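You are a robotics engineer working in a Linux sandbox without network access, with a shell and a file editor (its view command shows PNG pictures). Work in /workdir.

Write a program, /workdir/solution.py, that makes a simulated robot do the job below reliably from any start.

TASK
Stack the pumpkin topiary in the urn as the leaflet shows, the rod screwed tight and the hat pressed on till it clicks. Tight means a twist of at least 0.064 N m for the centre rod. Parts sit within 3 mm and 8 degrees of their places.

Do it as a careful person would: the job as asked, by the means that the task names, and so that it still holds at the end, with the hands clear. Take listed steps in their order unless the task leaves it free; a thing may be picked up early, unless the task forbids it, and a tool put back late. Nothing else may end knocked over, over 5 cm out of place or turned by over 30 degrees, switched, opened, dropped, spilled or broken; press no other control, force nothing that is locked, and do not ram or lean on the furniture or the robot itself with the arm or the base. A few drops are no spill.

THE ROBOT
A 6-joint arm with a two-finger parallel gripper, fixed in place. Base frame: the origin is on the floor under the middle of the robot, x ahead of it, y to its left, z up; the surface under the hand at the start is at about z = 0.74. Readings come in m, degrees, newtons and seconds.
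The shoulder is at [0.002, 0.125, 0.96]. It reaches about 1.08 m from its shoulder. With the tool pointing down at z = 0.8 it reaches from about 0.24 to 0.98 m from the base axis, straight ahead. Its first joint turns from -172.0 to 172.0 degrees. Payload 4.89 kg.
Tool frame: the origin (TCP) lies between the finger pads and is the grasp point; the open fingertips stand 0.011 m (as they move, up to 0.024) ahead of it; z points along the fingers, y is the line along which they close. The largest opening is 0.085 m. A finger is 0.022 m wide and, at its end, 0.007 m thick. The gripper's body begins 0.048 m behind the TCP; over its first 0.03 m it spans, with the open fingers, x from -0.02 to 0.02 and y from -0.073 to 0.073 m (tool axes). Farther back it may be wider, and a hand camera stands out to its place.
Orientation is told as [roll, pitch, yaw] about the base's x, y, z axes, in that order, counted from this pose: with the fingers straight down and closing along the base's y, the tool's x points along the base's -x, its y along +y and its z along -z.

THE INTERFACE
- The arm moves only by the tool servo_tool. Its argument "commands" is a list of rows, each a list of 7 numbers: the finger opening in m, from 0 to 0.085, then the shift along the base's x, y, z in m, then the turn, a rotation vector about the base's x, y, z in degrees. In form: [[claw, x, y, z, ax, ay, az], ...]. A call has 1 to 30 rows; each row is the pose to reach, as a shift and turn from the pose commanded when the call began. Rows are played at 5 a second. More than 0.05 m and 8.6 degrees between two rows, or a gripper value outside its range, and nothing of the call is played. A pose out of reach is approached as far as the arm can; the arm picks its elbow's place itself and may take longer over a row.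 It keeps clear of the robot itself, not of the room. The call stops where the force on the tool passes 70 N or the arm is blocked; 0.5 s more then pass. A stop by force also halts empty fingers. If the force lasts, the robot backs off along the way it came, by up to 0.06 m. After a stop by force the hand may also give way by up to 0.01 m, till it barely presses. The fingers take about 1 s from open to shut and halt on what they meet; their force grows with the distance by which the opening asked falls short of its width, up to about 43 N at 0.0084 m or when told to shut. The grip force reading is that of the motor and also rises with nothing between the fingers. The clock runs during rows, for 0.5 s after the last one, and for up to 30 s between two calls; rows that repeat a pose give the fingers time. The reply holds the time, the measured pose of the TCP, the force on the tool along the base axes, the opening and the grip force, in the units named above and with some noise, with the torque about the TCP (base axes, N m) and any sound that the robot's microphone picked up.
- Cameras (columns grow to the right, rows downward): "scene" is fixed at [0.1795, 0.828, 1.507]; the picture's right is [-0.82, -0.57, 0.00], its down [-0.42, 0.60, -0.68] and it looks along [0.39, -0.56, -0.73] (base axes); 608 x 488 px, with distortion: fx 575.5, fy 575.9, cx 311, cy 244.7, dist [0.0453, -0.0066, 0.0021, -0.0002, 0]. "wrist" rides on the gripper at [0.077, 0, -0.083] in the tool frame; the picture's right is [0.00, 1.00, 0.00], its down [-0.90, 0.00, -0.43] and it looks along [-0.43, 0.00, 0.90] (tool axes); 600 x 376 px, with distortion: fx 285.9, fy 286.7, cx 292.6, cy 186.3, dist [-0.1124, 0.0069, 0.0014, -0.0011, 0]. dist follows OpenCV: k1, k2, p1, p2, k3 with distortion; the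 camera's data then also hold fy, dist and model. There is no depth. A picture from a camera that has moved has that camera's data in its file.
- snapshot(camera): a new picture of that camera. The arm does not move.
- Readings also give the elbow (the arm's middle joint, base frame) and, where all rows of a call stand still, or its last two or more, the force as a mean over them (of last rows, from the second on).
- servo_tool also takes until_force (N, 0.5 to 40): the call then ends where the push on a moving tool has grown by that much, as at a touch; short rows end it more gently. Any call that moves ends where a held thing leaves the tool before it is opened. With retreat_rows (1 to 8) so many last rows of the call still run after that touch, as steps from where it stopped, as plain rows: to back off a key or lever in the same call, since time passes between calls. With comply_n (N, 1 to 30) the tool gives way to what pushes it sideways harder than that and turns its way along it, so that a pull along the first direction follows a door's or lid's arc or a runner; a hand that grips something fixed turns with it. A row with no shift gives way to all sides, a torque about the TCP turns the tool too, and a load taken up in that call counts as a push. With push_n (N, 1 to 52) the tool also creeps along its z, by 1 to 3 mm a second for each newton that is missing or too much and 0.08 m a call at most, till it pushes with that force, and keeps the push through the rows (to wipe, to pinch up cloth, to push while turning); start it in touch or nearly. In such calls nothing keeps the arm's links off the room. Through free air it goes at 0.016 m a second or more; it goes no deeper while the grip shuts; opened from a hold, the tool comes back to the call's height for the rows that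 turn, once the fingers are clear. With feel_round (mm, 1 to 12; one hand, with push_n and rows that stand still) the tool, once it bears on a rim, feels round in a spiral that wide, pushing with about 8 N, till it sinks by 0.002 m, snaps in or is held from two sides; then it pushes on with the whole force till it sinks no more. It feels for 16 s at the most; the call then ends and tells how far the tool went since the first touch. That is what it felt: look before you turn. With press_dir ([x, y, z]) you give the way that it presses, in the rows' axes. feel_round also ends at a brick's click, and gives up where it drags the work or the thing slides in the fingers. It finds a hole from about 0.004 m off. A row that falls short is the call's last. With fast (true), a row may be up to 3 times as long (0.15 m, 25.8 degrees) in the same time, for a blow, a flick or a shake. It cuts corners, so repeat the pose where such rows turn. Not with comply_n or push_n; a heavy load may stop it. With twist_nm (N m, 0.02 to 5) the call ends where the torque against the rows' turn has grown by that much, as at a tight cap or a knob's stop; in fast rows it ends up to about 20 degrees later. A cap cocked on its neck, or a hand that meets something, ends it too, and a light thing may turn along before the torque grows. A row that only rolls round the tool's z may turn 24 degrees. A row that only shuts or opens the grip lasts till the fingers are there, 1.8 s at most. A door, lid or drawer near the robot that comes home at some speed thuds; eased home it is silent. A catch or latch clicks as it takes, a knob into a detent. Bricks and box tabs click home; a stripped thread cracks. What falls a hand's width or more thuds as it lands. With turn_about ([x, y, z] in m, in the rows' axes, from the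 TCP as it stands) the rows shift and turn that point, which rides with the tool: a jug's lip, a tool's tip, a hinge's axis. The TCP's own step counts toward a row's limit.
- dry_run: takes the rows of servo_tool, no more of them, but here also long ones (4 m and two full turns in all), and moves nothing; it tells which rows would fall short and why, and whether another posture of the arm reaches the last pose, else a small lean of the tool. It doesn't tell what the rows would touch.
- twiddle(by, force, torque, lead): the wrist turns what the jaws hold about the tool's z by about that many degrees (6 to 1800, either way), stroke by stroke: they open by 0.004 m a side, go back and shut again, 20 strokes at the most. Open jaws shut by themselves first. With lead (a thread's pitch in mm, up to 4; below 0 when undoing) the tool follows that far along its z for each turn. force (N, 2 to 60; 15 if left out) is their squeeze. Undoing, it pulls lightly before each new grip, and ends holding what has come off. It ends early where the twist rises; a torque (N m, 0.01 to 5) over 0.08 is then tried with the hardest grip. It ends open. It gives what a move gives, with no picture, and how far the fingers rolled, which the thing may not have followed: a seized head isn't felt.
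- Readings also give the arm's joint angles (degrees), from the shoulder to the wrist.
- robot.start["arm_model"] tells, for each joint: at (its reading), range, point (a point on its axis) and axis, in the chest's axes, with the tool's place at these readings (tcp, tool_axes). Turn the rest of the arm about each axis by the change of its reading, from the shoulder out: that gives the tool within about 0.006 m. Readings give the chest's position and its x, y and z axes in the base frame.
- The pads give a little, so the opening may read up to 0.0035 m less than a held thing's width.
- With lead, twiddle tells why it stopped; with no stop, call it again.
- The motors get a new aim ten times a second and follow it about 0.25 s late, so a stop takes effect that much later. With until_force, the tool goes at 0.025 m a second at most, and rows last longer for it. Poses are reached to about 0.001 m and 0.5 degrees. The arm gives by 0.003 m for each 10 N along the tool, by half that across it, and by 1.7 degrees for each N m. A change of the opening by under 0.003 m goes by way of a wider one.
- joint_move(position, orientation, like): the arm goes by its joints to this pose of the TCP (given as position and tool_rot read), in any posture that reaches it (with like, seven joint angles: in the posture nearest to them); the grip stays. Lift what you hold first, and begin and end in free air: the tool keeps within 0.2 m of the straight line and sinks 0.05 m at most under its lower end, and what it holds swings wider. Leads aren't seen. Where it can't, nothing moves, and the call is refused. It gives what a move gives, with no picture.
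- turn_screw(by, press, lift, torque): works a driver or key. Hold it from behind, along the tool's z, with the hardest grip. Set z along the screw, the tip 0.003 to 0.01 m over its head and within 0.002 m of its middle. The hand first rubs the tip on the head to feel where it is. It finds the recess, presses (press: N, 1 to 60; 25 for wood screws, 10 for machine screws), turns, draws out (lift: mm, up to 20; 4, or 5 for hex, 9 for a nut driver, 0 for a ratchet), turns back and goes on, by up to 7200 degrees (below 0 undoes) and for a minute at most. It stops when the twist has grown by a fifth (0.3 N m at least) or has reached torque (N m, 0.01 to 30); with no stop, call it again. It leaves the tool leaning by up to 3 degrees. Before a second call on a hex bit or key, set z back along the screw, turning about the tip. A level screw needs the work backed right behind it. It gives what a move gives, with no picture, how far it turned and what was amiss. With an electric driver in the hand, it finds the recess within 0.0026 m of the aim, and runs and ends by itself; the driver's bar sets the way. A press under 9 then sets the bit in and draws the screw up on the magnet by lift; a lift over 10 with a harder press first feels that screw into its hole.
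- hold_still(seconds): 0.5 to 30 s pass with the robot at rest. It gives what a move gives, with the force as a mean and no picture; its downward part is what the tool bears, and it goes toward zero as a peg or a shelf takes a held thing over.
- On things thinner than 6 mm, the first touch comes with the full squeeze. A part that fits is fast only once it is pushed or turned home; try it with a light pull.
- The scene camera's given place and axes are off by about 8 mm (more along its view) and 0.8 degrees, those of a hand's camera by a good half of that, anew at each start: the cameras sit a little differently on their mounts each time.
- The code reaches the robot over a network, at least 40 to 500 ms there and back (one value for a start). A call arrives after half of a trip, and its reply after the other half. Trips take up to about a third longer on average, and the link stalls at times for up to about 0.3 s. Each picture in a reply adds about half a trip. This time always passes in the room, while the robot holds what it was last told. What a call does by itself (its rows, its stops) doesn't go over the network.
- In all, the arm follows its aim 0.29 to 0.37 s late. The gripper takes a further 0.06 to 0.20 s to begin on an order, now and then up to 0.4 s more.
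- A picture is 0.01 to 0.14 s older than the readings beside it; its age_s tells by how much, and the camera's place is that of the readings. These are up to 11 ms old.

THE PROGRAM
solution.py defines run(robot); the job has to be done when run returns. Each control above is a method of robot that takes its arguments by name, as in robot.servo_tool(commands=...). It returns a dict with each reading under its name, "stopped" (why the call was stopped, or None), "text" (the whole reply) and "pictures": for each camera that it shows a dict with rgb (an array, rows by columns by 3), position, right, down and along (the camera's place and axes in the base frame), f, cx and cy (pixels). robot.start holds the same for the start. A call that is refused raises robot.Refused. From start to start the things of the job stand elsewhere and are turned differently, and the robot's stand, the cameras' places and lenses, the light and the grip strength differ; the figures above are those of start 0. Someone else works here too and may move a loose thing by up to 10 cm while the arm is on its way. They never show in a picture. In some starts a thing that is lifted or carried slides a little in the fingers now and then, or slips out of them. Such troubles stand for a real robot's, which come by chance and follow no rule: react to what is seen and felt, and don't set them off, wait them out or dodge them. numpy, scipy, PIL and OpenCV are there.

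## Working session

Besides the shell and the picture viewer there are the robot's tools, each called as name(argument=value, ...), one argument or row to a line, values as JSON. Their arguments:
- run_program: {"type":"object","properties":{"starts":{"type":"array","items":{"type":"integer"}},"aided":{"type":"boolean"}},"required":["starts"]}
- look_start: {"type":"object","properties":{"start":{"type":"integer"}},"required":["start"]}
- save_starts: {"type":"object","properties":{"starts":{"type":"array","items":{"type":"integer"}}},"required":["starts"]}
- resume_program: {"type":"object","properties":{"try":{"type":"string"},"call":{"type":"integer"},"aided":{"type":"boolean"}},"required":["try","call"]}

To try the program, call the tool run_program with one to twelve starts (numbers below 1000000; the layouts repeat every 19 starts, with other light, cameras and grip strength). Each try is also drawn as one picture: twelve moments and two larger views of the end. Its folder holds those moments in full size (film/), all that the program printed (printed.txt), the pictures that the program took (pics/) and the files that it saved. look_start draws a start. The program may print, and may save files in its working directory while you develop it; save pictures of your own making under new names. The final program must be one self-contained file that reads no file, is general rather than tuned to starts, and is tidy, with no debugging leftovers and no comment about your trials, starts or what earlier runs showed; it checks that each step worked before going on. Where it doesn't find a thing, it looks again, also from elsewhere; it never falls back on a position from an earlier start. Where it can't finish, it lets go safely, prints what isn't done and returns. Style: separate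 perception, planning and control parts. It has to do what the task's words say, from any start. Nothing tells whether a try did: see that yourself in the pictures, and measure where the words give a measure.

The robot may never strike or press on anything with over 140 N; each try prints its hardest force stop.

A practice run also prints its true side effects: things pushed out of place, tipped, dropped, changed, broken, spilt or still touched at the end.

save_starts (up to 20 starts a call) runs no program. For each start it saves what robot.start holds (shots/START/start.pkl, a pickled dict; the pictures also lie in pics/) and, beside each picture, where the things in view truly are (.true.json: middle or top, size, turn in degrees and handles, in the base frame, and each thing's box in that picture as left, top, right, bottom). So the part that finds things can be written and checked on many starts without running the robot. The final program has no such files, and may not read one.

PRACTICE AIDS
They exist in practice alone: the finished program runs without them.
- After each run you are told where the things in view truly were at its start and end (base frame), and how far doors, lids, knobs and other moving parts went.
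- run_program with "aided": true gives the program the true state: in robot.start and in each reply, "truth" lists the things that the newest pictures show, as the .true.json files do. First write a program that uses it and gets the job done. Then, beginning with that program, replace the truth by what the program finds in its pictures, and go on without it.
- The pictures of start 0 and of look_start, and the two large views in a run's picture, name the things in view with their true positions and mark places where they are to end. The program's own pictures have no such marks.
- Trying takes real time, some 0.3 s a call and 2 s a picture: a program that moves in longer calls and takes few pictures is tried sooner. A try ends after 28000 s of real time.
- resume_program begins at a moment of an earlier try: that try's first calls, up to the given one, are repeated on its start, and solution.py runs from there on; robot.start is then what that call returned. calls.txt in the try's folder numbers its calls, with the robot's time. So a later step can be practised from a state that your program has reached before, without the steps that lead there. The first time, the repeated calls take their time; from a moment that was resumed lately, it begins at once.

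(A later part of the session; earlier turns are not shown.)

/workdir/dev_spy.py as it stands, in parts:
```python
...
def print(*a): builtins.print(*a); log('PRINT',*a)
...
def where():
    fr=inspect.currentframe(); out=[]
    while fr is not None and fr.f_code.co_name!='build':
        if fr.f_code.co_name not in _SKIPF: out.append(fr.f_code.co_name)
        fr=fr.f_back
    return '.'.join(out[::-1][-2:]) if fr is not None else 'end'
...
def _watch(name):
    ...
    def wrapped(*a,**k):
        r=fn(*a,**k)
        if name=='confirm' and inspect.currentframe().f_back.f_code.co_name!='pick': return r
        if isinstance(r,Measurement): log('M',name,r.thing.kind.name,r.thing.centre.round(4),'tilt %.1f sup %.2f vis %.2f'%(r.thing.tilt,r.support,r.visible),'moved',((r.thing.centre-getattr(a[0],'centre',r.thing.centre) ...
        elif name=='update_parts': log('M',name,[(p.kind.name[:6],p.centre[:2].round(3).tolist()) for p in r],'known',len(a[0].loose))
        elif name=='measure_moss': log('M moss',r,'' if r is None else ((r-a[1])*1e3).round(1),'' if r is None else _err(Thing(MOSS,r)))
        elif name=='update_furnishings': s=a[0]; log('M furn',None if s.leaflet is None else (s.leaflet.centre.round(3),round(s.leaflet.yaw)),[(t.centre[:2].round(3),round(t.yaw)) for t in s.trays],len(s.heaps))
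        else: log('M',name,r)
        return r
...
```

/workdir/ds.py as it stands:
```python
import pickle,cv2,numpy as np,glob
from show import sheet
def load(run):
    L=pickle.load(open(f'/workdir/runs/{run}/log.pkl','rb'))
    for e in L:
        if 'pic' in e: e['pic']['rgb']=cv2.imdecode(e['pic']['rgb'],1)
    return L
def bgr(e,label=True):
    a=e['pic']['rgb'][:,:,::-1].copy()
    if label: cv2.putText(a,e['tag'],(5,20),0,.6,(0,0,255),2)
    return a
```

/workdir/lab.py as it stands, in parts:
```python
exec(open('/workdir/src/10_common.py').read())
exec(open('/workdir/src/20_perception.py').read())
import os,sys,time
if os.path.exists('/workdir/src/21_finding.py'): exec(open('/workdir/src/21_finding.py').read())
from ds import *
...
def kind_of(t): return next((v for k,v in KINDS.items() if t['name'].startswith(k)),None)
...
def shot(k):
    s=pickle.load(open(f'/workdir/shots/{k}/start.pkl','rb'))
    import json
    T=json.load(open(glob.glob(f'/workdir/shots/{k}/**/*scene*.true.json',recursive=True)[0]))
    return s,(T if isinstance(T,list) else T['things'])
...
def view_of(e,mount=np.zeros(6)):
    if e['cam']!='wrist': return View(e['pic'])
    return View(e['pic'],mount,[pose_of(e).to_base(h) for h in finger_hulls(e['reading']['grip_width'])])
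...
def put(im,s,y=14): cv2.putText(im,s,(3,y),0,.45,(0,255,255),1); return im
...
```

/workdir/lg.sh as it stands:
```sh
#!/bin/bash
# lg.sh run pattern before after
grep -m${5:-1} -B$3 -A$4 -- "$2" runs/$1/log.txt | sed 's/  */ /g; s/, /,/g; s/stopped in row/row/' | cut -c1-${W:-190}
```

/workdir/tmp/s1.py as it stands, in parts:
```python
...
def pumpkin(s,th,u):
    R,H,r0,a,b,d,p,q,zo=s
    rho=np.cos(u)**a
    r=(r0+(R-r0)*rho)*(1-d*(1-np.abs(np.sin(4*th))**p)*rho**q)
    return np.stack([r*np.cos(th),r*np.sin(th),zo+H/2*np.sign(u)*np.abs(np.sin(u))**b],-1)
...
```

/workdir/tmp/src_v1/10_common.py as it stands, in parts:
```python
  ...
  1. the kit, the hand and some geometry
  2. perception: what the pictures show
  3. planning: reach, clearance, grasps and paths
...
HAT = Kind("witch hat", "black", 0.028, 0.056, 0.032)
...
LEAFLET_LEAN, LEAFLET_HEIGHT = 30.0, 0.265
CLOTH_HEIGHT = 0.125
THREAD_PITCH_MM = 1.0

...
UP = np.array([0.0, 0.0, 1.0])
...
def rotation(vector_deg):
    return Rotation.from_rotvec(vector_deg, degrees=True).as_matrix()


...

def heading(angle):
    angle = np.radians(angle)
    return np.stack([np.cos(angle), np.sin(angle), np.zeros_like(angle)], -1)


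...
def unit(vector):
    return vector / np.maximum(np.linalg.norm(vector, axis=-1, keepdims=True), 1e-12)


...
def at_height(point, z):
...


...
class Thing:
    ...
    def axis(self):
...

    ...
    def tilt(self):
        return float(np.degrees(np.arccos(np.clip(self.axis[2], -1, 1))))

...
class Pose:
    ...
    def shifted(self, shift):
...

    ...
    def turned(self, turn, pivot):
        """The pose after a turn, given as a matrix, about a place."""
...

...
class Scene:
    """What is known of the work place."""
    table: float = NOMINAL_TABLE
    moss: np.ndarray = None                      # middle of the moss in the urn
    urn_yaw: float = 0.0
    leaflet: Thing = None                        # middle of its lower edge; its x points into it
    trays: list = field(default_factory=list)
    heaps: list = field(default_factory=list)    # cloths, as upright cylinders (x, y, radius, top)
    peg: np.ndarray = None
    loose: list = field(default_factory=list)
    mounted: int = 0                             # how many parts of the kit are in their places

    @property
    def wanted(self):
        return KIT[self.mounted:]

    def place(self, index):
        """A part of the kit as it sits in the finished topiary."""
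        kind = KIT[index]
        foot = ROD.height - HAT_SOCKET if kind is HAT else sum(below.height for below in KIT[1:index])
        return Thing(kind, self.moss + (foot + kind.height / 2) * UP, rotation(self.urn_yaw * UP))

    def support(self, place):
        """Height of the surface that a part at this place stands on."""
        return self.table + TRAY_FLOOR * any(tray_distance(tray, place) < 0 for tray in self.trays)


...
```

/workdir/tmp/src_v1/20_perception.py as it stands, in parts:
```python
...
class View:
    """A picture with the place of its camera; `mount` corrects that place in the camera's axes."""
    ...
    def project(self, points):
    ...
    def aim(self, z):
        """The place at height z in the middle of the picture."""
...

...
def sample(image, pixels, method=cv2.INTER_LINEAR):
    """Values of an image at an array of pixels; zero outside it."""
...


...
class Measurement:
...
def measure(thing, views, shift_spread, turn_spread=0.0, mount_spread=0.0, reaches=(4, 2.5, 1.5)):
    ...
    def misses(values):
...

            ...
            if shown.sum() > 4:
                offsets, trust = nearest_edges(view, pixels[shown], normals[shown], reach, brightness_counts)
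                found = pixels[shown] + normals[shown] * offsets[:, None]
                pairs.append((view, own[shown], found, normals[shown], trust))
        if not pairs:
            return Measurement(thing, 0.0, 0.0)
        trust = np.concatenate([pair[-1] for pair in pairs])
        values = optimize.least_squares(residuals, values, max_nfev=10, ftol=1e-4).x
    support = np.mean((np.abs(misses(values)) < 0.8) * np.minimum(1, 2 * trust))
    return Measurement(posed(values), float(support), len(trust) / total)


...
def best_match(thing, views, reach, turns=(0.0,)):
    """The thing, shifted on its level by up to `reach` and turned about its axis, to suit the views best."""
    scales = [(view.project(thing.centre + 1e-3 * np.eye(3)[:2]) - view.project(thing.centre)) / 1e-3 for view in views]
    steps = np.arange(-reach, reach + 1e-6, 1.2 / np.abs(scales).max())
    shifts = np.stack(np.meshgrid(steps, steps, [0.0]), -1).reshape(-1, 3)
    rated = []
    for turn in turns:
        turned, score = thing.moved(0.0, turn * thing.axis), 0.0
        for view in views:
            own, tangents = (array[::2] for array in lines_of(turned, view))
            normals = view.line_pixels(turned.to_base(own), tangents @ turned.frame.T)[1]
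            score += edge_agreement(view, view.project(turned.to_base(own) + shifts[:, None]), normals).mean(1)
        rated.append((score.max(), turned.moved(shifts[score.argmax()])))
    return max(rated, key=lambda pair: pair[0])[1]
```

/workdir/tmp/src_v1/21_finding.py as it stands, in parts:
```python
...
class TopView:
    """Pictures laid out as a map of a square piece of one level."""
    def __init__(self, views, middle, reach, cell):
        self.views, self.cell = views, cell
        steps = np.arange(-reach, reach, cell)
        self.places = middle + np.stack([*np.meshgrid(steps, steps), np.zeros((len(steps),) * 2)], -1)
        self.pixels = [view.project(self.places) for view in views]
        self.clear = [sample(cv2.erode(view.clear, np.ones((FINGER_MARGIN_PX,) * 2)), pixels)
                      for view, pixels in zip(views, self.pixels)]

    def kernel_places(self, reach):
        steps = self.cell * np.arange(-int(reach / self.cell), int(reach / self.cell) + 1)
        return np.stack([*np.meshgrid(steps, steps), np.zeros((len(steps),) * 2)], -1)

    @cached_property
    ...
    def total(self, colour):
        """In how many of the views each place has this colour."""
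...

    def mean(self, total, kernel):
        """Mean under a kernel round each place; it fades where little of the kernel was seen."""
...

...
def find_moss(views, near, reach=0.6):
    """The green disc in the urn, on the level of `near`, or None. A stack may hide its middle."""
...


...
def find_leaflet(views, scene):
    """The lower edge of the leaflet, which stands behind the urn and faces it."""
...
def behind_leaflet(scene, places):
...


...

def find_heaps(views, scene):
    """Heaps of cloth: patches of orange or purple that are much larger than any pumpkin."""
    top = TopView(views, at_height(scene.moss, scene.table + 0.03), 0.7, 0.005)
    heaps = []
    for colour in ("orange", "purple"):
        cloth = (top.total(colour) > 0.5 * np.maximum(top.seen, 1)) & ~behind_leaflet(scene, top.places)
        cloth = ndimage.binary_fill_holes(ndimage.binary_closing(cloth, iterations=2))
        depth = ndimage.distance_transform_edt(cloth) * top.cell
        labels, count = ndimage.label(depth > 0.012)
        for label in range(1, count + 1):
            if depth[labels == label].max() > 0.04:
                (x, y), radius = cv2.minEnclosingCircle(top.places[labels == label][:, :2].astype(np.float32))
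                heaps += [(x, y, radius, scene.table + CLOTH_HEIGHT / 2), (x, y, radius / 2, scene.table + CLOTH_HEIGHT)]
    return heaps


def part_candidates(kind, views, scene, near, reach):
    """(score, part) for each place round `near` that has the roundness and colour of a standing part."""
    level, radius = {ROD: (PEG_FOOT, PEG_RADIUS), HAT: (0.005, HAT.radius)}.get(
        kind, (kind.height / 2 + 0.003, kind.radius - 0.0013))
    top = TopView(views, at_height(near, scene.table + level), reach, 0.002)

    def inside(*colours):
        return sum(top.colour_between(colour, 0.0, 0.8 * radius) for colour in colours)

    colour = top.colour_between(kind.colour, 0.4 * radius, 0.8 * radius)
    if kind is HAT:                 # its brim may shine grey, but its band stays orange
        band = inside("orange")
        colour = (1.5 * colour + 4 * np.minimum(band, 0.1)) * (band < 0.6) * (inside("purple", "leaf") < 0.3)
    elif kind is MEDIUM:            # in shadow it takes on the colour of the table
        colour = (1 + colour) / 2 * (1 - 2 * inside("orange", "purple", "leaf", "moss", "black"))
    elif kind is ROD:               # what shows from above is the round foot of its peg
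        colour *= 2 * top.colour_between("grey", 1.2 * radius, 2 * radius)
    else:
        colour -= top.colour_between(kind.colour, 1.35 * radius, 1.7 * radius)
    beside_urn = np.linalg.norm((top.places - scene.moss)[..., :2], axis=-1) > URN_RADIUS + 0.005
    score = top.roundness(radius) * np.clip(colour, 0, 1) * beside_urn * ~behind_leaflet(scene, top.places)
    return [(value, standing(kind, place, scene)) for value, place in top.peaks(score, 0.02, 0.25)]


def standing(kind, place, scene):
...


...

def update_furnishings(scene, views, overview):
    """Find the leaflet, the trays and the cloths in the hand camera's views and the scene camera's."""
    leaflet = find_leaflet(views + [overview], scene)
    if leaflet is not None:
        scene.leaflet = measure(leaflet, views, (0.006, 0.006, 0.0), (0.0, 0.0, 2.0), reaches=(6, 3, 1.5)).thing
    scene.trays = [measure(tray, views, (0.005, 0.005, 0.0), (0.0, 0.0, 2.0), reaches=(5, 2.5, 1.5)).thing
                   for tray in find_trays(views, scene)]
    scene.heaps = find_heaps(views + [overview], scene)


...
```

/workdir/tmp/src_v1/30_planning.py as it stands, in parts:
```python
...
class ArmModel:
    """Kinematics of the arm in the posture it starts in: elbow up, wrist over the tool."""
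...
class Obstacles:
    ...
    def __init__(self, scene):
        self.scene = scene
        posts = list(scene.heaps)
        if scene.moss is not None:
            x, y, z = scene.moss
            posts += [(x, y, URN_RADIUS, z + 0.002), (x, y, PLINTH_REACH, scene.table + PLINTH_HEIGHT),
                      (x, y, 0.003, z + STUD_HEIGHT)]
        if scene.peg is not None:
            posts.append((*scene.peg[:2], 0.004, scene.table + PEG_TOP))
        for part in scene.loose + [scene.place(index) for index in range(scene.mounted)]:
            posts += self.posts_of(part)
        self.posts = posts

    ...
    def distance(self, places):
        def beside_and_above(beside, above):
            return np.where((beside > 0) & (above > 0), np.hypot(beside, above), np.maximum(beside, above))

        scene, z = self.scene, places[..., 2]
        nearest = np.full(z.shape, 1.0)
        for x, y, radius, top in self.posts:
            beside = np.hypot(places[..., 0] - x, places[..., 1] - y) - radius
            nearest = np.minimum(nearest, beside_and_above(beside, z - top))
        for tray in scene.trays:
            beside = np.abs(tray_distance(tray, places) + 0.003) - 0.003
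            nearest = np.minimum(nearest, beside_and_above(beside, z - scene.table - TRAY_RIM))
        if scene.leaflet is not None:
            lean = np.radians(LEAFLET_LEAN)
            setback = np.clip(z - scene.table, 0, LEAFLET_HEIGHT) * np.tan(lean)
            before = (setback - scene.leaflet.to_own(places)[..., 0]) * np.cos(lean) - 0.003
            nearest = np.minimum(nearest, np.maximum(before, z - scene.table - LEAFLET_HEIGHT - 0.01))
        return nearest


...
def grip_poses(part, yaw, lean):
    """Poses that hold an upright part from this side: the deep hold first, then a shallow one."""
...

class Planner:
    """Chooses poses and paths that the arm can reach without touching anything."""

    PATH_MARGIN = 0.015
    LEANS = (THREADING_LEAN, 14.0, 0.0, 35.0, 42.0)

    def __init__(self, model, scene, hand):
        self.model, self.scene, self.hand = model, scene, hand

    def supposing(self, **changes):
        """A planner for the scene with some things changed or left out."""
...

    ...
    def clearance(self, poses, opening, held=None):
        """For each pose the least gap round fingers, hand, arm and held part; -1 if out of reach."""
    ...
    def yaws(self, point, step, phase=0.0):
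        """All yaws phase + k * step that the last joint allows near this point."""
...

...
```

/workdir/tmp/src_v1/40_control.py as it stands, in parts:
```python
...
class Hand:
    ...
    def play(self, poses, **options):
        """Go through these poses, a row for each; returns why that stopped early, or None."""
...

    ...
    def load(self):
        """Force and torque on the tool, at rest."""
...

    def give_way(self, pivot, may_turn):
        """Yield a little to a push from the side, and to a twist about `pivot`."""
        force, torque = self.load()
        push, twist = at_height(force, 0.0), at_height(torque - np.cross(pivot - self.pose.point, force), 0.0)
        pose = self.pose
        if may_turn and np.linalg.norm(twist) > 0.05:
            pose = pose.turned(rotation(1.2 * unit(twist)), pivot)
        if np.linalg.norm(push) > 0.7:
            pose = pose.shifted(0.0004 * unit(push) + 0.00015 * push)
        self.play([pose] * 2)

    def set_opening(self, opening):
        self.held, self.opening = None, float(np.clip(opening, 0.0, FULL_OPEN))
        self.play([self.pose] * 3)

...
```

```bash
cd /workdir; W=200 ./lg.sh 014_start9 "slipped" 7 8; grep -n "left the tool" -B3 runs/012_start9/log.txt | cut -c1-260 | head -20; cat > tmp/lf.py <<'EOF'
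exec(open('/workdir/lab.py').read())
ims=[]
for k in range(19):
    s,T=shot(k)
    t=[t for t in T if 'leaflet' in t['name']]
    v=View(s['pictures']['scene'])
    if not t: print(k,'no leaflet'); continue
    t=t[0]; c=np.array(t['centre']); 
    best=None
    for yaw in (t['yaw']+90,t['yaw']-90,t['yaw'],t['yaw']+180):
        urn=[u for u in T if 'urn' in u['name']]
        d=unit(at_height(c-(np.array(urn[0]['centre']) if urn else 0),0))
        sc=heading(yaw)@d
        if best is None or sc>best[0]: best=(sc,yaw)
    yaw=best[1]; up=heading(yaw)*.5+UP*.866; rt=heading(yaw-90)
    U,V=np.meshgrid(np.linspace(-.22,.22,310),np.linspace(.16,-.16,226))
    P=c+U[...,None]*rt+V[...,None]*up
    im=sample(v.rgb,v.project(P),cv2.INTER_CUBIC).clip(0,255).astype(np.uint8)[...,::-1].copy()
    ims.append(put(im,str(k)))
while len(ims)%5: ims.append(np.zeros_like(ims[0]))
cv2.imwrite('/workdir/tmp/lf.png',np.vstack([np.hstack(ims[i:i+5]) for i in range(0,len(ims),5)]))
EOF
python3 tmp/lf.py
```

```text
 # 161 PIC 34 wrist fetch.pick
M confirm leaf collar [ 0.3809 -0.4665 0.7439] tilt 0.0 sup 0.89 vis 1.00 moved [-0.1 0.2 0. ] err [-0.1 -0.5 -0.1] truetilt 0 yawerr -0.2
 . 162 pick.feel_along 388.0 [0.3766,-0.4704,0.7744] [0.1,26.6,-131.9] F [-0.5,-0.6,-0.6] T [0.01,0.0,-0.02] g 0.0603 0.1 
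 . 163 pick.feel_along 389.6 [0.3786,-0.4709,0.7659] [0.1,26.6,-131.9] F [0.0,0.9,0.7] T [0.01,-0.02,0.0] g 0.0603 0.1 
 . 164 take.set_opening 391.5 [0.3785,-0.4709,0.7659] [0.2,26.6,-131.9] F [-0.03,0.0,-0.03] T [-0.01,-0.01,-0.01] g 0.0469 21.2 
 . 165 fetch.pick 393.1 [0.3776,-0.469,0.827] [0.0,27.0,-132.0] F [0.8,-0.1,-0.1] T [-0.02,-0.03,-0.01] g 0.0469 20.6 foot 0.8006 
 . 169 carry_to_urn 396.3 [0.3027,-0.588,0.9595] [0.5,26.7,-140.5] F [-1.0,-0.7,-0.3] T [0.02,-0.1,-0.04] g 0.0 15.8 foot 0.9330 dry3 row 8: the held thing left the tool {'heard': 'thud'}
PRINT Trying again: the leaf collar slipped out of the fingers.
 . 170 free_the_hand.set_opening 398.0 [0.3038,-0.5872,0.9591] [0.6,26.6,-140.4] F [0.18,-0.17,-0.07] T [-0.03,-0.02,0.01] g 0.0121 0.1 
 . 174 locate.close_views 402.1 [0.5542,-0.6655,0.8385] [-0.2,25.5,-109.2] F [0.0,-1.0,0.2] T [0.01,0.02,0.0] g 0.0848 0.0 dry3 
 # 175 PIC 35 wrist locate.close_views
M update_parts [('leaf c',[0.567,-0.634])] known 4
 . 178 fetch.pick 404.7 [0.5659,-0.64,0.8208] [0.0,27.1,-109.1] F [-0.4,0.4,0.3] T [-0.03,-0.01,0.0] g 0.0612 0.1 dry2 
 # 179 PIC 36 wrist fetch.pick
M confirm leaf collar [ 0.5667 -0.6336 0.7479] tilt 0.0 sup 0.82 vis 1.00 moved [ 0.2 -0. 0. ] err [-0.3 -0.6 -0.1] truetilt 0 yawerr 0.1
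 . 180 pick.feel_along 407.9 [0.5658,-0.6359,0.7803] [0.0,27.1,-109.1] F [-0.2,0.0,-0.1] T [0.01,0.0,-0.03] g 0.0612 0.1 
85-   . servo 333.5 [0.3781, -0.4702, 0.7663] [0.1, 27.1, -131.8] F [-0.14, 0.17, -0.02] T [-0.01, 0.0, 0.04] g 0.047 20.7  
86-   . servo 335.1 [0.3768, -0.47, 0.8155] [0.1, 27.1, -131.8] F [0.2, 0.2, -0.4] T [0.0, 0.0, -0.05] g 0.046 19.1  
87-lifted leaf collar leaf collar [0.38, -0.466, 0.793] tilt 1 in tool [-5.7 -0.3 22.4] yaw -10.2
88:   . servo 338.2 [0.3759, -0.4706, 0.9702] [0.4, 26.4, -132.0] F [-0.6, -0.9, -0.8] T [0.02, -0.02, -0.02] g 0.0 17.0 stopped in row 7: the held thing left the tool; the commanded pose is  {'heard': 'thud'}
--
99-chest position: [-0.0001, 0.0, 0.9599]
100-chest axes: [[1.0, 0.0, 0.0001], [0.0, 1.0, 0.0], [-0.0001, 0.0, 1.0]]
101-heard: thud
102:stopped in row 7: the held thing left the tool; the commanded pose is now the measured one
103-   . hold_ 341.0 [0.3761, -0.4707, 0.9683] [0.4, 26.3, -132.0] F [-0.03, -0.09, 0.02] T [0.0, 0.02, -0.02] g 0.0 16.3  
104:TROUBLE a move was stopped: stopped in row 7: the held thing left the tool; the commanded pose is now the measured one
0 no leaflet
1 no leaflet
2 no leaflet
3 no leaflet
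4 no leaflet
5 no leaflet
6 no leaflet
8 no leaflet
9 no leaflet
10 no leaflet
11 no leaflet
12 no leaflet
13 no leaflet
14 no leaflet
15 no leaflet
16 no leaflet
17 no leaflet
18 no leaflet
```

View /workdir/tmp/lf.png

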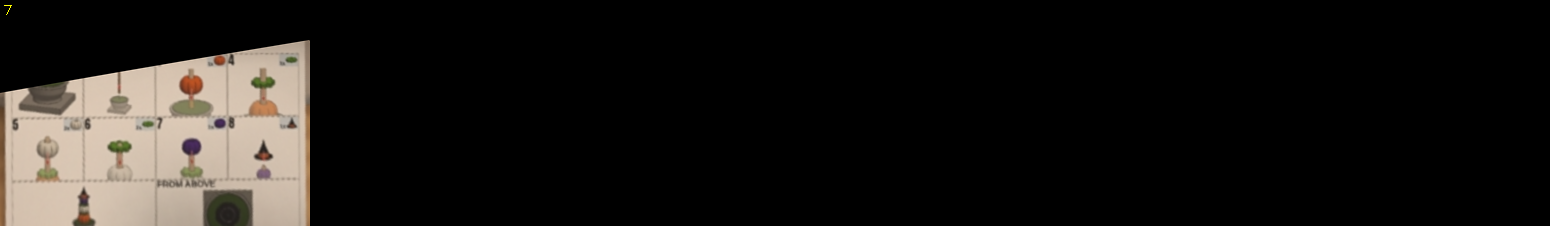

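```bash
cd /workdir && cat > tmp/lf.py <<'EOF'
exec(open('/workdir/lab.py').read())
ims=[]
for k in range(19):
    s,T=shot(k)
    v=View(s['pictures']['scene'])
    m=find_moss([v],v.aim(.81))
    sc=Scene(moss=m.centre if m else v.aim(.81)); lf=find_leaflet([v],sc)
    if lf is None: ims.append(put(cv2.resize(v.rgb[...,::-1].astype(np.uint8),(310,226)),str(k))); continue
    yaw=lf.yaw; up=heading(yaw)*.5+UP*.866; rt=heading(yaw-90)
    U,V=np.meshgrid(np.linspace(-.22,.22,310),np.linspace(.31,-.01,226))
    P=lf.centre+U[...,None]*rt+V[...,None]*up
    im=sample(v.rgb,v.project(P),cv2.INTER_CUBIC).clip(0,255).astype(np.uint8)[...,::-1].copy()
    ims.append(put(im,str(k)))
while len(ims)%5: ims.append(np.zeros_like(ims[0]))
cv2.imwrite('/workdir/tmp/lf.png',np.vstack([np.hstack(ims[i:i+5]) for i in range(0,len(ims),5)]))
EOF
python3 tmp/lf.py
```

```text
(no output)
```

View /workdir/tmp/lf.png

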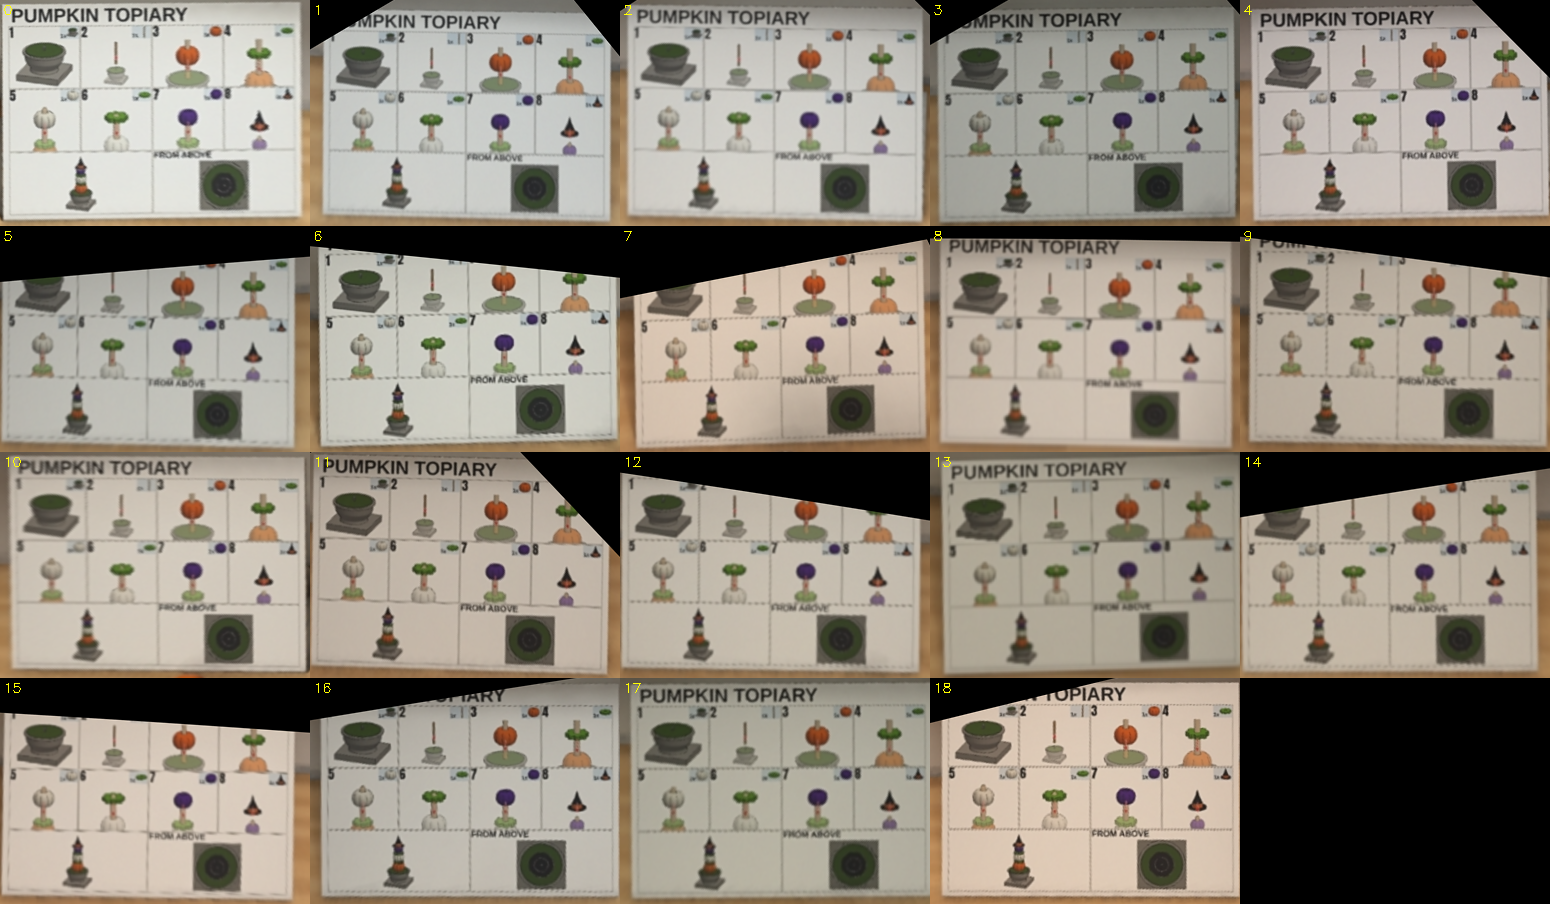

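```bash
cd /workdir; cat > tmp/cl.py <<'EOF'
exec(open('/workdir/lab.py').read())
names={}
for k in range(19):
    s,T=shot(k)
    for t in T:
        names.setdefault(t['name'],[]).append(k)
        if kind_of(t) is None and not any(w in t['name'] for w in ('urn','tray','leaflet')): print(k,{a:b for a,b in t.items() if a not in('box',)})
print({k:len(v) for k,v in names.items()})
for r in glob.glob('/workdir/runs/014*'):
    seen=set()
    for e in load(r.split('/')[-1]):
        for t in e['truth'] or []:
            if t['name'] not in names and t['name'] not in seen: seen.add(t['name']); print(r[-8:],{a:b for a,b in t.items() if a not in('box',)})
EOF
python3 tmp/cl.py | cut -c1-260 | head -30; cat tmp/v3.py
```

```text
4 {'name': 'orange t-shirt', 'centre': [0.604, 0.497, 0.776], 'corners': [[0.574, 0.381, 0.746], [0.659, 0.416, 0.751], [0.641, 0.608, 0.745], [0.559, 0.581, 0.753]], 'top_z': 0.865, 'own_corners': [[0.659, 0.44, 0.742], [0.601, 0.484, 0.742], [0.635, 0.596, 0
7 {'name': 'purple t-shirt', 'centre': [0.732, -0.005, 0.776], 'corners': [[0.627, -0.057, 0.745], [0.704, -0.096, 0.753], [0.835, 0.056, 0.746], [0.75, 0.092, 0.751]], 'top_z': 0.865, 'own_corners': [[0.732, 0.075, 0.742], [0.743, 0.002, 0.742], [0.64, -0.052
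8 {'name': 'purple t-shirt', 'centre': [0.732, -0.055, 0.776], 'corners': [[0.627, -0.106, 0.745], [0.704, -0.146, 0.753], [0.835, 0.006, 0.746], [0.75, 0.042, 0.751]], 'top_z': 0.865, 'own_corners': [[0.732, 0.025, 0.742], [0.743, -0.047, 0.742], [0.64, -0.10
12 {'name': 'purple t-shirt', 'centre': [-0.055, -0.782, 0.776], 'corners': [[-0.107, -0.677, 0.745], [-0.146, -0.754, 0.753], [0.006, -0.885, 0.746], [0.042, -0.8, 0.751]], 'top_z': 0.865, 'own_corners': [[0.025, -0.782, 0.742], [-0.048, -0.793, 0.742], [-0.1
17 {'name': 'orange t-shirt', 'centre': [-0.075, 0.828, 0.776], 'corners': [[-0.014, 0.725, 0.746], [0.022, 0.81, 0.751], [-0.127, 0.933, 0.745], [-0.166, 0.856, 0.753]], 'top_z': 0.865, 'own_corners': [[0.005, 0.828, 0.742], [-0.068, 0.817, 0.742], [-0.122, 0
{'granite urn': 19, 'large bored pumpkin': 19, 'leaf collar': 38, 'medium bored pumpkin': 19, 'small bored pumpkin': 19, 'centre rod': 19, 'witch hat': 19, 'trimming tray': 7, 'pumpkin tray': 7, 'orange t-shirt': 2, 'topiary leaflet': 1, 'purple t-shirt': 3}
exec(open('lab.py').read()); exec(open('src/30_planning.py').read())
L=load('014_start11'); e=[e for e in L if e['mounted']==6][0]; mt=e['mount']
V=[view_of(x,mt) for x in L if x['tag']=='survey' and x['cam']=='wrist']; S=[view_of(x) for x in L if x['tag']=='survey' and x['cam']=='scene'][0]
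sc=Scene(moss=e['moss'],mounted=6); update_furnishings(sc,V,S); print(np.array(sc.heaps))
st=shot(11)[0]; model=ArmModel(st)
hat=standing(HAT,np.array([.511,-.818,0]),sc); pl=Planner(model,sc,None)
for name,ch in (('all',{}),('noheap',dict(heaps=[])),('noleaf',dict(leaflet=None)),('notray',dict(trays=[]))):
  for lean in (0,27):
    ys=pl.yaws(hat.centre,30); print(name,lean,(pl.supposing(**ch).clearance([grip_poses(hat,y,lean)[0] for y in ys],.054)*1e3).round().astype(int))
print(np.round(ys))
ob=Obstacles(replace(sc,heaps=[]))
for y in (-240,-210,90):
    p=grip_poses(hat,y,27)[0]; j,ok=model.inverse([p]); S=model.link_spheres(j)[0]; d=ob.distance(S[:,:3])-S[:,3]; print(y,j.round(),S[d.argmin()],d.argmin(),d.min())
print({(t['name'],tuple(t['size']),tuple(t['foot_top_z'])) for k in range(19) for t in shot(k)[1] if 'shirt' in t['name']})
```

```bash
cd /workdir && W=260 ./lg.sh 014_start5 "twiddle" 3 22 | head -30; for r in runs/014*; do echo -n "$r "; grep -o "twiddle.*" $r/log.txt | python3 -c "
import sys,re
L=sys.stdin.read().splitlines(); print(len(L),[re.findall(r'\{.*\}',l)[-1][-40:] for l in L[-1:]])"; done; W=260 ./lg.sh 014_start7 "twiddle" 3 20
```

```text
runs/014_start1 6 ["{'fingers rolled': 331.0, 'strokes': 5}"]
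runs/014_start10 6 ["{'fingers rolled': 330.0, 'strokes': 5}"]
runs/014_start11 6 ["{'fingers rolled': 321.0, 'strokes': 5}"]
runs/014_start12 6 ["{'fingers rolled': 331.0, 'strokes': 5}"]
runs/014_start13 7 ["{'fingers rolled': 1.0, 'strokes': 2}"]
runs/014_start14 6 ["{'fingers rolled': 321.0, 'strokes': 5}"]
runs/014_start2 6 ["{'fingers rolled': 331.0, 'strokes': 5}"]
runs/014_start20 6 ["{'fingers rolled': 330.0, 'strokes': 5}"]
runs/014_start4 6 ["{'fingers rolled': 321.0, 'strokes': 5}"]
runs/014_start5 0 []
runs/014_start7 7 ["{'fingers rolled': 0.0, 'strokes': 2}"]
runs/014_start9 6 ["{'fingers rolled': 321.0, 'strokes': 5}"]
 . 69 slide_on.feel_along 83.7 [0.6865,0.4146,0.9298] [-0.2,-0.3,26.2] F [0.3,0.7,0.2] T [0.01,0.02,-0.02] g 0.0118 33.7 foot 0.8164 row 5: TOUCH 
 . 70 tighten_rod.set_opening 85.2 [0.6865,0.4145,0.9298] [0.3,-0.5,26.2] F [-0.07,-0.06,-0.14] T [-0.02,0.03,0.02] g 0.0208 0.0 
 . 71 tighten_rod 86.4 [0.6867,0.4145,0.93] [-0.1,0.1,26.2] F [-0.3,-0.1,0.2] T [0.0,0.0,-0.01] g 0.0208 0.0 
 . 72 tighten_rod.twiddle 115.0 [0.6869,0.4148,0.9288] [-0.4,0.2,26.4] F [-0.07,0.07,0.22] T [0.0,-0.01,-0.03] g 0.0182 0.0 {'fingers rolled': 360.0,'strokes': 4}
 . 73 tighten_rod 116.2 [0.6879,0.4148,0.9291] [-0.4,0.2,26.4] F [-0.2,-0.7,-0.7] T [0.01,0.02,0.0] g 0.0182 0.0 
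 . 74 tighten_rod.twiddle 145.4 [0.6871,0.4146,0.9283] [-0.3,0.2,26.1] F [-0.1,0.24,-0.12] T [-0.03,0.02,0.0] g 0.0182 0.1 {'fingers rolled': 360.0,'strokes': 4}
 . 75 tighten_rod 146.6 [0.6883,0.414,0.9273] [-0.3,0.2,26.1] F [-1.0,0.7,-0.8] T [0.0,-0.02,0.03] g 0.0182 0.1 
 . 76 tighten_rod.twiddle 175.7 [0.6877,0.4149,0.9263] [-0.3,0.1,25.7] F [-0.63,-0.19,-0.15] T [0.01,-0.01,0.0] g 0.0182 0.2 {'fingers rolled': 360.0,'strokes': 4}
 . 77 tighten_rod 176.9 [0.6877,0.4149,0.9277] [0.2,0.0,26.2] F [0.9,-0.2,-0.6] T [0.0,-0.01,-0.01] g 0.0182 0.1 
 . 78 tighten_rod.twiddle 205.2 [0.6873,0.4146,0.9272] [0.0,-0.8,26.5] F [-0.07,-0.01,-0.05] T [-0.02,-0.02,0.02] g 0.0182 0.1 {'fingers rolled': 360.0,'strokes': 4}
 . 79 tighten_rod 206.4 [0.6876,0.4149,0.9249] [0.3,0.1,26.0] F [-0.2,-0.4,-0.5] T [-0.01,-0.04,-0.02] g 0.0182 0.1 
 . 80 tighten_rod.twiddle 235.3 [0.6872,0.4143,0.9243] [0.3,-0.2,26.1] F [-0.04,0.23,-0.01] T [0.03,-0.02,-0.02] g 0.0187 0.0 {'fingers rolled': 360.0,'strokes': 4}
 . 81 tighten_rod 236.4 [0.6871,0.4156,0.9243] [-0.2,-0.1,26.1] F [0.1,0.3,0.2] T [0.01,0.02,0.02] g 0.0187 0.0 
 . 82 tighten_rod.twiddle 265.6 [0.6873,0.4145,0.9228] [0.1,0.4,26.4] F [0.13,-0.02,-0.2] T [0.0,-0.01,0.0] g 0.0184 0.1 {'fingers rolled': 360.0,'strokes': 4}
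 . 83 tighten_rod 266.8 [0.687,0.4144,0.924] [0.0,-0.1,25.9] F [-1.0,-0.4,-0.1] T [-0.02,0.04,0.0] g 0.019 0.0 
 . 84 tighten_rod.twiddle 278.8 [0.6869,0.4145,0.9239] [0.0,-0.1,16.7] F [0.08,-0.22,0.25] T [0.04,0.03,0.02] g 0.019 0.1 the twist at the wrist rose to the torque asked for {'fingers rolled': 0.0,'strokes': 2}
 . 85 tighten_rod.set_opening 280.6 [0.687,0.4145,0.9239] [0.0,-0.1,16.7] F [0.37,0.05,-0.08] T [-0.03,0.02,0.02] g 0.0335 0.0 
 # 86 PIC 17 wrist tighten_rod
M measure_mounted centre rod [0.687 0.4148 0.8781] tilt 0.0 sup 0.96 vis 1.00 moved [-0.2 -0.1 0.1] err [-0. -0.2 0.1] truetilt 0 yawerr 6.4
 . 87 tighten_rod 282.2 [0.6872,0.4133,0.9843] [0.0,-0.1,16.7] F [0.6,0.1,0.7] T [-0.02,-0.02,0.02] g 0.0335 0.1 
 . 91 locate.close_views 286.8 [0.6871,0.2613,0.8556] [-0.1,25.8,75.8] F [0.3,0.2,-0.2] T [0.01,0.0,-0.03] g 0.0855 0.1 dry3 
 # 92 PIC 18 wrist locate.close_views
M update_parts [('orange',[0.617,0.222])] known 6
 . 96 locate.close_views 289.4 [0.6263,0.2531,0.857] [0.0,25.4,72.3] F [0.3,0.3,-0.1] T [0.02,0.0,-0.01] g 0.0855 0.0 dry3 
```

```bash
cd /workdir && python3 - <<'EOF'
import re
def sub(path, old, new, count=1):
    s = open(path).read()
    assert s.count(old) >= 1, (path, old[:60])
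    assert count != 1 or s.count(old) == 1, ('many', path, old[:60])
    open(path, 'w').write(s.replace(old, new))
open('tmp/ed.py','w').write('''def sub(path, old, new):
    path='/workdir/src/'+path
    s = open(path).read()
    assert s.count(old) == 1, (s.count(old), path, old[:70])
    open(path, 'w').write(s.replace(old, new))
def between(path, a, b, new):
    path='/workdir/src/'+path
    s = open(path).read()
    assert s.count(a) == 1, (s.count(a), a)
    i = s.index(a); j = len(s) if b is None else s.index(b, i + 1)
    open(path, 'w').write(s[:i] + new + s[j:])
''')
EOF
python3 - <<'EOF'
exec(open('/workdir/tmp/ed.py').read())
sub('10_common.py', "CLOTH_HEIGHT = 0.125\n", "CLOTH_TIERS = ((0.0, 0.04), (0.015, 0.08), (0.03, 0.125))   # a heap's height, so far in from its edge\n")
sub('10_common.py', "    heaps: list = field(default_factory=list)    # cloths, as upright cylinders (x, y, radius, top)\n",
    "    cloth_distance: callable = None              # how far places are from the heaps of cloth\n")
sub('10_common.py', "def heading(angle):", '''def angle_between(a, b):
    return float(np.degrees(np.arccos(np.clip(a @ b, -1, 1))))


def square_grid(steps):
    """Level shifts, rows along y and columns along x."""
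    return np.stack([*np.meshgrid(steps, steps), np.zeros((len(steps),) * 2)], -1)


def heading(angle):''')
sub('10_common.py', "        return float(np.degrees(np.arccos(np.clip(self.axis[2], -1, 1))))", "        return angle_between(self.axis, UP)")
sub('20_perception.py', "    support = np.mean((np.abs(misses(values)) < 0.8) * np.minimum(1, 2 * trust))",
'''    pixel = min(np.linalg.norm(view.position - thing.centre) / view.focal[0] for view in views)
    support = np.mean((np.abs(misses(values)) < np.clip(0.00075 / pixel, 0.8, 1.4)) * np.minimum(1, 2 * trust))''')
sub('20_perception.py', '''    steps = np.arange(-reach, reach + 1e-6, 1.2 / np.abs(scales).max())
    shifts = np.stack(np.meshgrid(steps, steps, [0.0]), -1).reshape(-1, 3)
''', '''    shifts = square_grid(np.arange(-reach, reach + 1e-6, 1.2 / np.abs(scales).max())).reshape(-1, 3)
''')
sub('21_finding.py', '''        steps = np.arange(-reach, reach, cell)
        self.places = middle + np.stack([*np.meshgrid(steps, steps), np.zeros((len(steps),) * 2)], -1)
''', '''        self.places = middle + square_grid(np.arange(-reach, reach, cell))
''')
sub('21_finding.py', '''        steps = self.cell * np.arange(-int(reach / self.cell), int(reach / self.cell) + 1)
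        return np.stack([*np.meshgrid(steps, steps), np.zeros((len(steps),) * 2)], -1)
''', '''        return square_grid(self.cell * np.arange(-int(reach / self.cell), int(reach / self.cell) + 1))
''')
between('21_finding.py', 'def find_heaps(', 'def part_candidates', '''def find_cloth(views, scene):
    """Heaps of cloth are patches of orange or purple that are much larger than any pumpkin. Returns
    a function that tells how far places are from them, seen from above and below zero inside; or None."""
    top = TopView(views, at_height(scene.moss, scene.table + 0.015), 0.7, 0.005)
    heaps, fringe = np.zeros(top.seen.shape, bool), 0.012
    for colour in ("orange", "purple"):
        cloth = (top.total(colour) > 0.5 * np.maximum(top.seen, 1)) & ~behind_leaflet(scene, top.places)
        cloth = ndimage.binary_fill_holes(ndimage.binary_closing(cloth, iterations=2))
        depth = ndimage.distance_transform_edt(cloth) * top.cell
        heaps |= ndimage.binary_propagation(depth > 0.04, mask=depth > fringe)
    if not heaps.any():
        return None
    distance = (ndimage.distance_transform_edt(~heaps) - ndimage.distance_transform_edt(heaps)) * top.cell - fringe
    nearness, corner, cell = np.float32(1 - distance), top.places[0, 0], top.cell
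    return lambda places: 1 - sample(nearness, (places - corner)[..., :2] / cell)


''')
sub('21_finding.py', "    scene.heaps = find_heaps(views + [overview], scene)", "    scene.cloth_distance = find_cloth(views + [overview], scene)")
sub('30_planning.py', "        posts = list(scene.heaps)\n", "        posts = []\n")
sub('30_planning.py', '''        if scene.leaflet is not None:
            lean =''', '''        if scene.cloth_distance is not None:
            beside = scene.cloth_distance(places)
            for inset, height in CLOTH_TIERS:
                nearest = np.minimum(nearest, beside_and_above(beside + inset, z - scene.table - height))
        if scene.leaflet is not None:
            lean =''')
sub('30_planning.py', "class Planner:", '''def next_aim(misses, catch):
    """Where a pin most likely is, as a shift from where it was seen, now that it was missed at these
    shifts. A part goes over the pin when it comes within `catch` of it."""
    shifts = square_grid(np.linspace(-5 * catch, 5 * catch, 41))
    chance = (1 + np.sum(shifts ** 2, -1) / catch ** 2) ** -2.0
    for miss in misses:
        chance *= 1 - 0.9 * np.exp(-(np.linalg.norm(shifts - at_height(miss, 0.0), axis=-1) / catch) ** 4)
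    return shifts[np.unravel_index(ndimage.gaussian_filter(chance, 2.5).argmax(), chance.shape)]


class Planner:''')
between('40_control.py', '    def give_way(', '    def set_opening', '''    def give_way(self, pivot, may_turn):
        """Yield a little to a push from the side and to a twist about `pivot`; False if there is neither."""
        force, torque = self.load()
        push, twist = at_height(force, 0.0), at_height(torque - np.cross(pivot - self.pose.point, force), 0.0)
        pushed, twisted = np.linalg.norm(push) > 0.7, may_turn and np.linalg.norm(twist) > 0.05
        if pushed or twisted:
            pose = self.pose.turned(rotation(1.2 * twisted * unit(twist)), pivot)
            self.play([pose.shifted(pushed * (0.0004 * unit(push) + 0.00015 * push))] * 2)
        return pushed or twisted

''')
s=open('/workdir/dev_spy.py').read().replace("len(s.heaps))","s.cloth_distance is not None)")
open('/workdir/dev_spy.py','w').write(s)
EOF
cat > tmp/v5.py <<'EOF'
exec(open('lab.py').read()); exec(open('src/30_planning.py').read())
ims=[]
for run in ('014_start11','014_start4','014_start7','014_start12','014_start1','014_start20'):
    L=load(run); e=[e for e in L if e['mounted']==6][0]; mt=e['mount']
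    V=[view_of(x,mt) for x in L if x['tag']=='survey' and x['cam']=='wrist']; S=[view_of(x) for x in L if x['tag']=='survey' and x['cam']=='scene'][0]
    sc=Scene(moss=e['moss'],mounted=6); update_furnishings(sc,V,S)
    top=TopView(V[:3]+[S],at_height(sc.moss,.745),.65,.003)
    im=np.zeros(top.places.shape,np.float32)
    for v,px,cl in list(zip(top.views,top.pixels,top.clear))[::-1]: im=np.where(cl[...,None]>.5,sample(v.rgb,px),im)
    im=im[...,::-1].astype(np.uint8).copy()
    if sc.cloth_distance:
        d=sc.cloth_distance(top.places)
        for inset,_ in CLOTH_TIERS: im[np.abs(d+inset)<.0016]=(0,255,0)
    ims.append(put(im,run))
    if run=='014_start11':
        model=ArmModel(shot(11)[0]); hat=standing(HAT,np.array([.511,-.818,0]),sc); pl=Planner(model,sc,None)
        for lean in (0,14,27,35):
            ys=pl.yaws(hat.centre,30); print(lean,(pl.clearance([grip_poses(hat,y,lean)[0] for y in ys],.054)*1e3).round().astype(int))
cv2.imwrite('tmp/v5.png',np.vstack([np.hstack(ims[:3]),np.hstack(ims[3:])]))
m=[]
for k in range(16): a=next_aim(m,.0011); m.append(a)
print((np.array(m)[:,:2]*1e3).round(1).tolist())
EOF
python3 tmp/v5.py
```

```text
0 [-1000 -1000 -1000 -1000 -1000 -1000 -1000 -1000 -1000 -1000 -1000 -1000]
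14 [    0    -5     0 -1000 -1000 -1000 -1000 -1000 -1000 -1000     4     2]
27 [  -48   -43    -6 -1000 -1000 -1000 -1000 -1000 -1000 -1000    -6     1]
35 [  -56   -72   -18 -1000 -1000 -1000 -1000 -1000 -1000 -1000   -13    -1]
[[0.0, 0.0], [0.0, 0.0], [0.8, 0.8], [-0.8, -0.8], [1.1, -1.1], [-1.1, 1.1], [1.9, 0.3], [-1.9, -0.3], [0.0, 1.9], [0.0, -1.9], [-1.7, -1.9], [1.6, 1.9], [2.2, -1.4], [-2.2, 1.4], [-0.8, 2.8], [0.8, -2.8]]
```

View /workdir/tmp/v5.png

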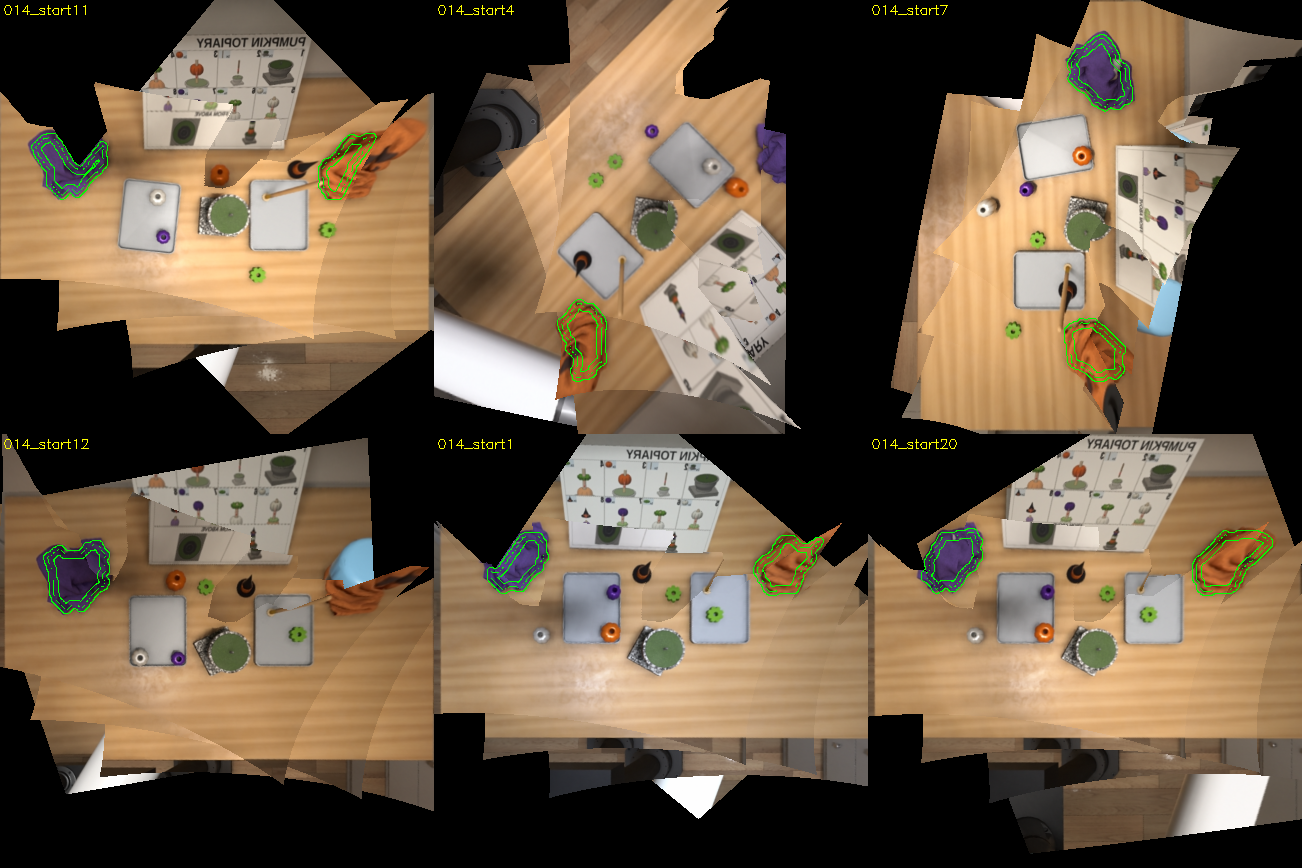

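```bash
cd /workdir && python3 - <<'EOF'
exec(open('/workdir/tmp/ed.py').read())
between('21_finding.py', 'def find_cloth(', '        cloth = ndimage.binary_fill', '''def find_cloth(views, overviews, scene):
    """Heaps of cloth are patches of orange or purple that are much larger than any pumpkin. Returns
    a function that tells how far places are from them, seen from above and below zero inside; or None."""
    top, wide = (TopView(some, at_height(scene.moss, scene.table + 0.015), 0.7, 0.005) for some in (views, overviews))
    heaps, fringe = np.zeros(top.seen.shape, bool), 0.012
    for colour in ("orange", "purple"):
        votes = top.total(colour) + 0.9 * np.minimum(wide.total(colour), 1)
        cloth = (votes > 0.5 * (top.seen + 0.9 * np.minimum(wide.seen, 1))) & ~behind_leaflet(scene, top.places)
''')
between('21_finding.py', 'def update_furnishings(', '    if leaflet is not None', '''def update_furnishings(scene, views, overviews):
    """Find the leaflet, the trays and the cloths in the hand camera's views and the scene camera's."""
    leaflet = find_leaflet(views + overviews[-1:], scene)
''')
sub('21_finding.py', "find_cloth(views + [overview], scene)", "find_cloth(views, overviews, scene)")
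EOF
sed -i 's/S=\[view_of(x) for x in L if x\[.tag.\]==.survey. and x\[.cam.\]==.scene.\]\[0\]/S=[view_of(x) for x in L if x["cam"]=="scene"][1:3]/; s/V\[:3\]+\[S\]/V[:3]+S[:1]/' tmp/v5.py
cat >> tmp/v5.py <<'EOF'
L=load('014_start11'); e=[e for e in L if e['mounted']==6][0]; mt=e['mount']
V=[view_of(x,mt) for x in L if x['tag']=='survey' and x['cam']=='wrist']; S=[view_of(x) for x in L if x["cam"]=="scene"][1:3]
sc=Scene(moss=e['moss'],mounted=6); update_furnishings(sc,V,S); pl=Planner(model,sc,None)
ys=[y for y in pl.yaws(hat.centre,11.25) if y>20 or y<-180]; print(np.round(ys))
for name,ch in (('all',{}),('nocloth',dict(cloth_distance=None)),('noleaf',dict(leaflet=None)),('notray',dict(trays=[]))):
  for lean in (7,14,20,27): print(name,lean,(pl.supposing(**ch).clearance([grip_poses(hat,y,lean)[0] for y in ys],.054)*1e3).round().astype(int))
EOF
python3 tmp/v5.py
```

```text
0 [-1000 -1000 -1000 -1000 -1000 -1000 -1000 -1000 -1000 -1000 -1000 -1000]
14 [    0    -5     0 -1000 -1000 -1000 -1000 -1000 -1000 -1000     4     2]
27 [  -48   -43    -6 -1000 -1000 -1000 -1000 -1000 -1000 -1000    -6     1]
35 [  -56   -72   -18 -1000 -1000 -1000 -1000 -1000 -1000 -1000   -13    -1]
[[0.0, 0.0], [0.0, 0.0], [0.8, 0.8], [-0.8, -0.8], [1.1, -1.1], [-1.1, 1.1], [1.9, 0.3], [-1.9, -0.3], [0.0, 1.9], [0.0, -1.9], [-1.7, -1.9], [1.6, 1.9], [2.2, -1.4], [-2.2, 1.4], [-0.8, 2.8], [0.8, -2.8]]
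[-248. -236. -225. -214. -202. -191.   22.   34.   45.   56.   68.   79.   90.]
all 7 [-1000     9     3     0    -2    -2 -1000 -1000 -1000 -1000     5     2     2]
all 14 [-1000    -2    -5    -5    -3    -2 -1000 -1000     2     3     1     1     2]
all 20 [-1000   -22   -24   -19   -16   -10 -1000 -1000     2     1    -2    -1     2]
all 27 [-1000   -52   -53   -46   -35   -20 -1000 -1000   -12    -5    -6    -3     1]
nocloth 7 [-1000     9     3     0    -2    -2 -1000 -1000 -1000 -1000     8    15    22]
nocloth 14 [-1000    -2    -5    -5    -3    -2 -1000 -1000     2     3     8    14    18]
nocloth 20 [-1000   -22   -24   -19   -16   -10 -1000 -1000     2     4     9    16    11]
nocloth 27 [-1000   -52   -53   -46   -35   -20 -1000 -1000     2     5    10    17     5]
noleaf 7 [-1000     9     3     0    -2    -2 -1000 -1000 -1000 -1000     5     2     2]
noleaf 14 [-1000    -2    -5    -5    -3    -2 -1000 -1000     2     3     1     1     2]
noleaf 20 [-1000   -22   -24   -19   -16   -10 -1000 -1000     2     1    -2    -1     2]
noleaf 27 [-1000   -52   -53   -46   -35   -20 -1000 -1000   -12    -5    -6    -3     1]
notray 7 [-1000    11    15    13    11     9 -1000 -1000 -1000 -1000     5     2     2]
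notray 14 [-1000    -2    -5    -5    -3     1 -1000 -1000    10     6     1     1     2]
notray 20 [-1000   -22   -24   -19   -16   -10 -1000 -1000     2     1    -2    -1     2]
notray 27 [-1000   -52   -53   -46   -35   -20 -1000 -1000   -12    -5    -6    -3     1]
```

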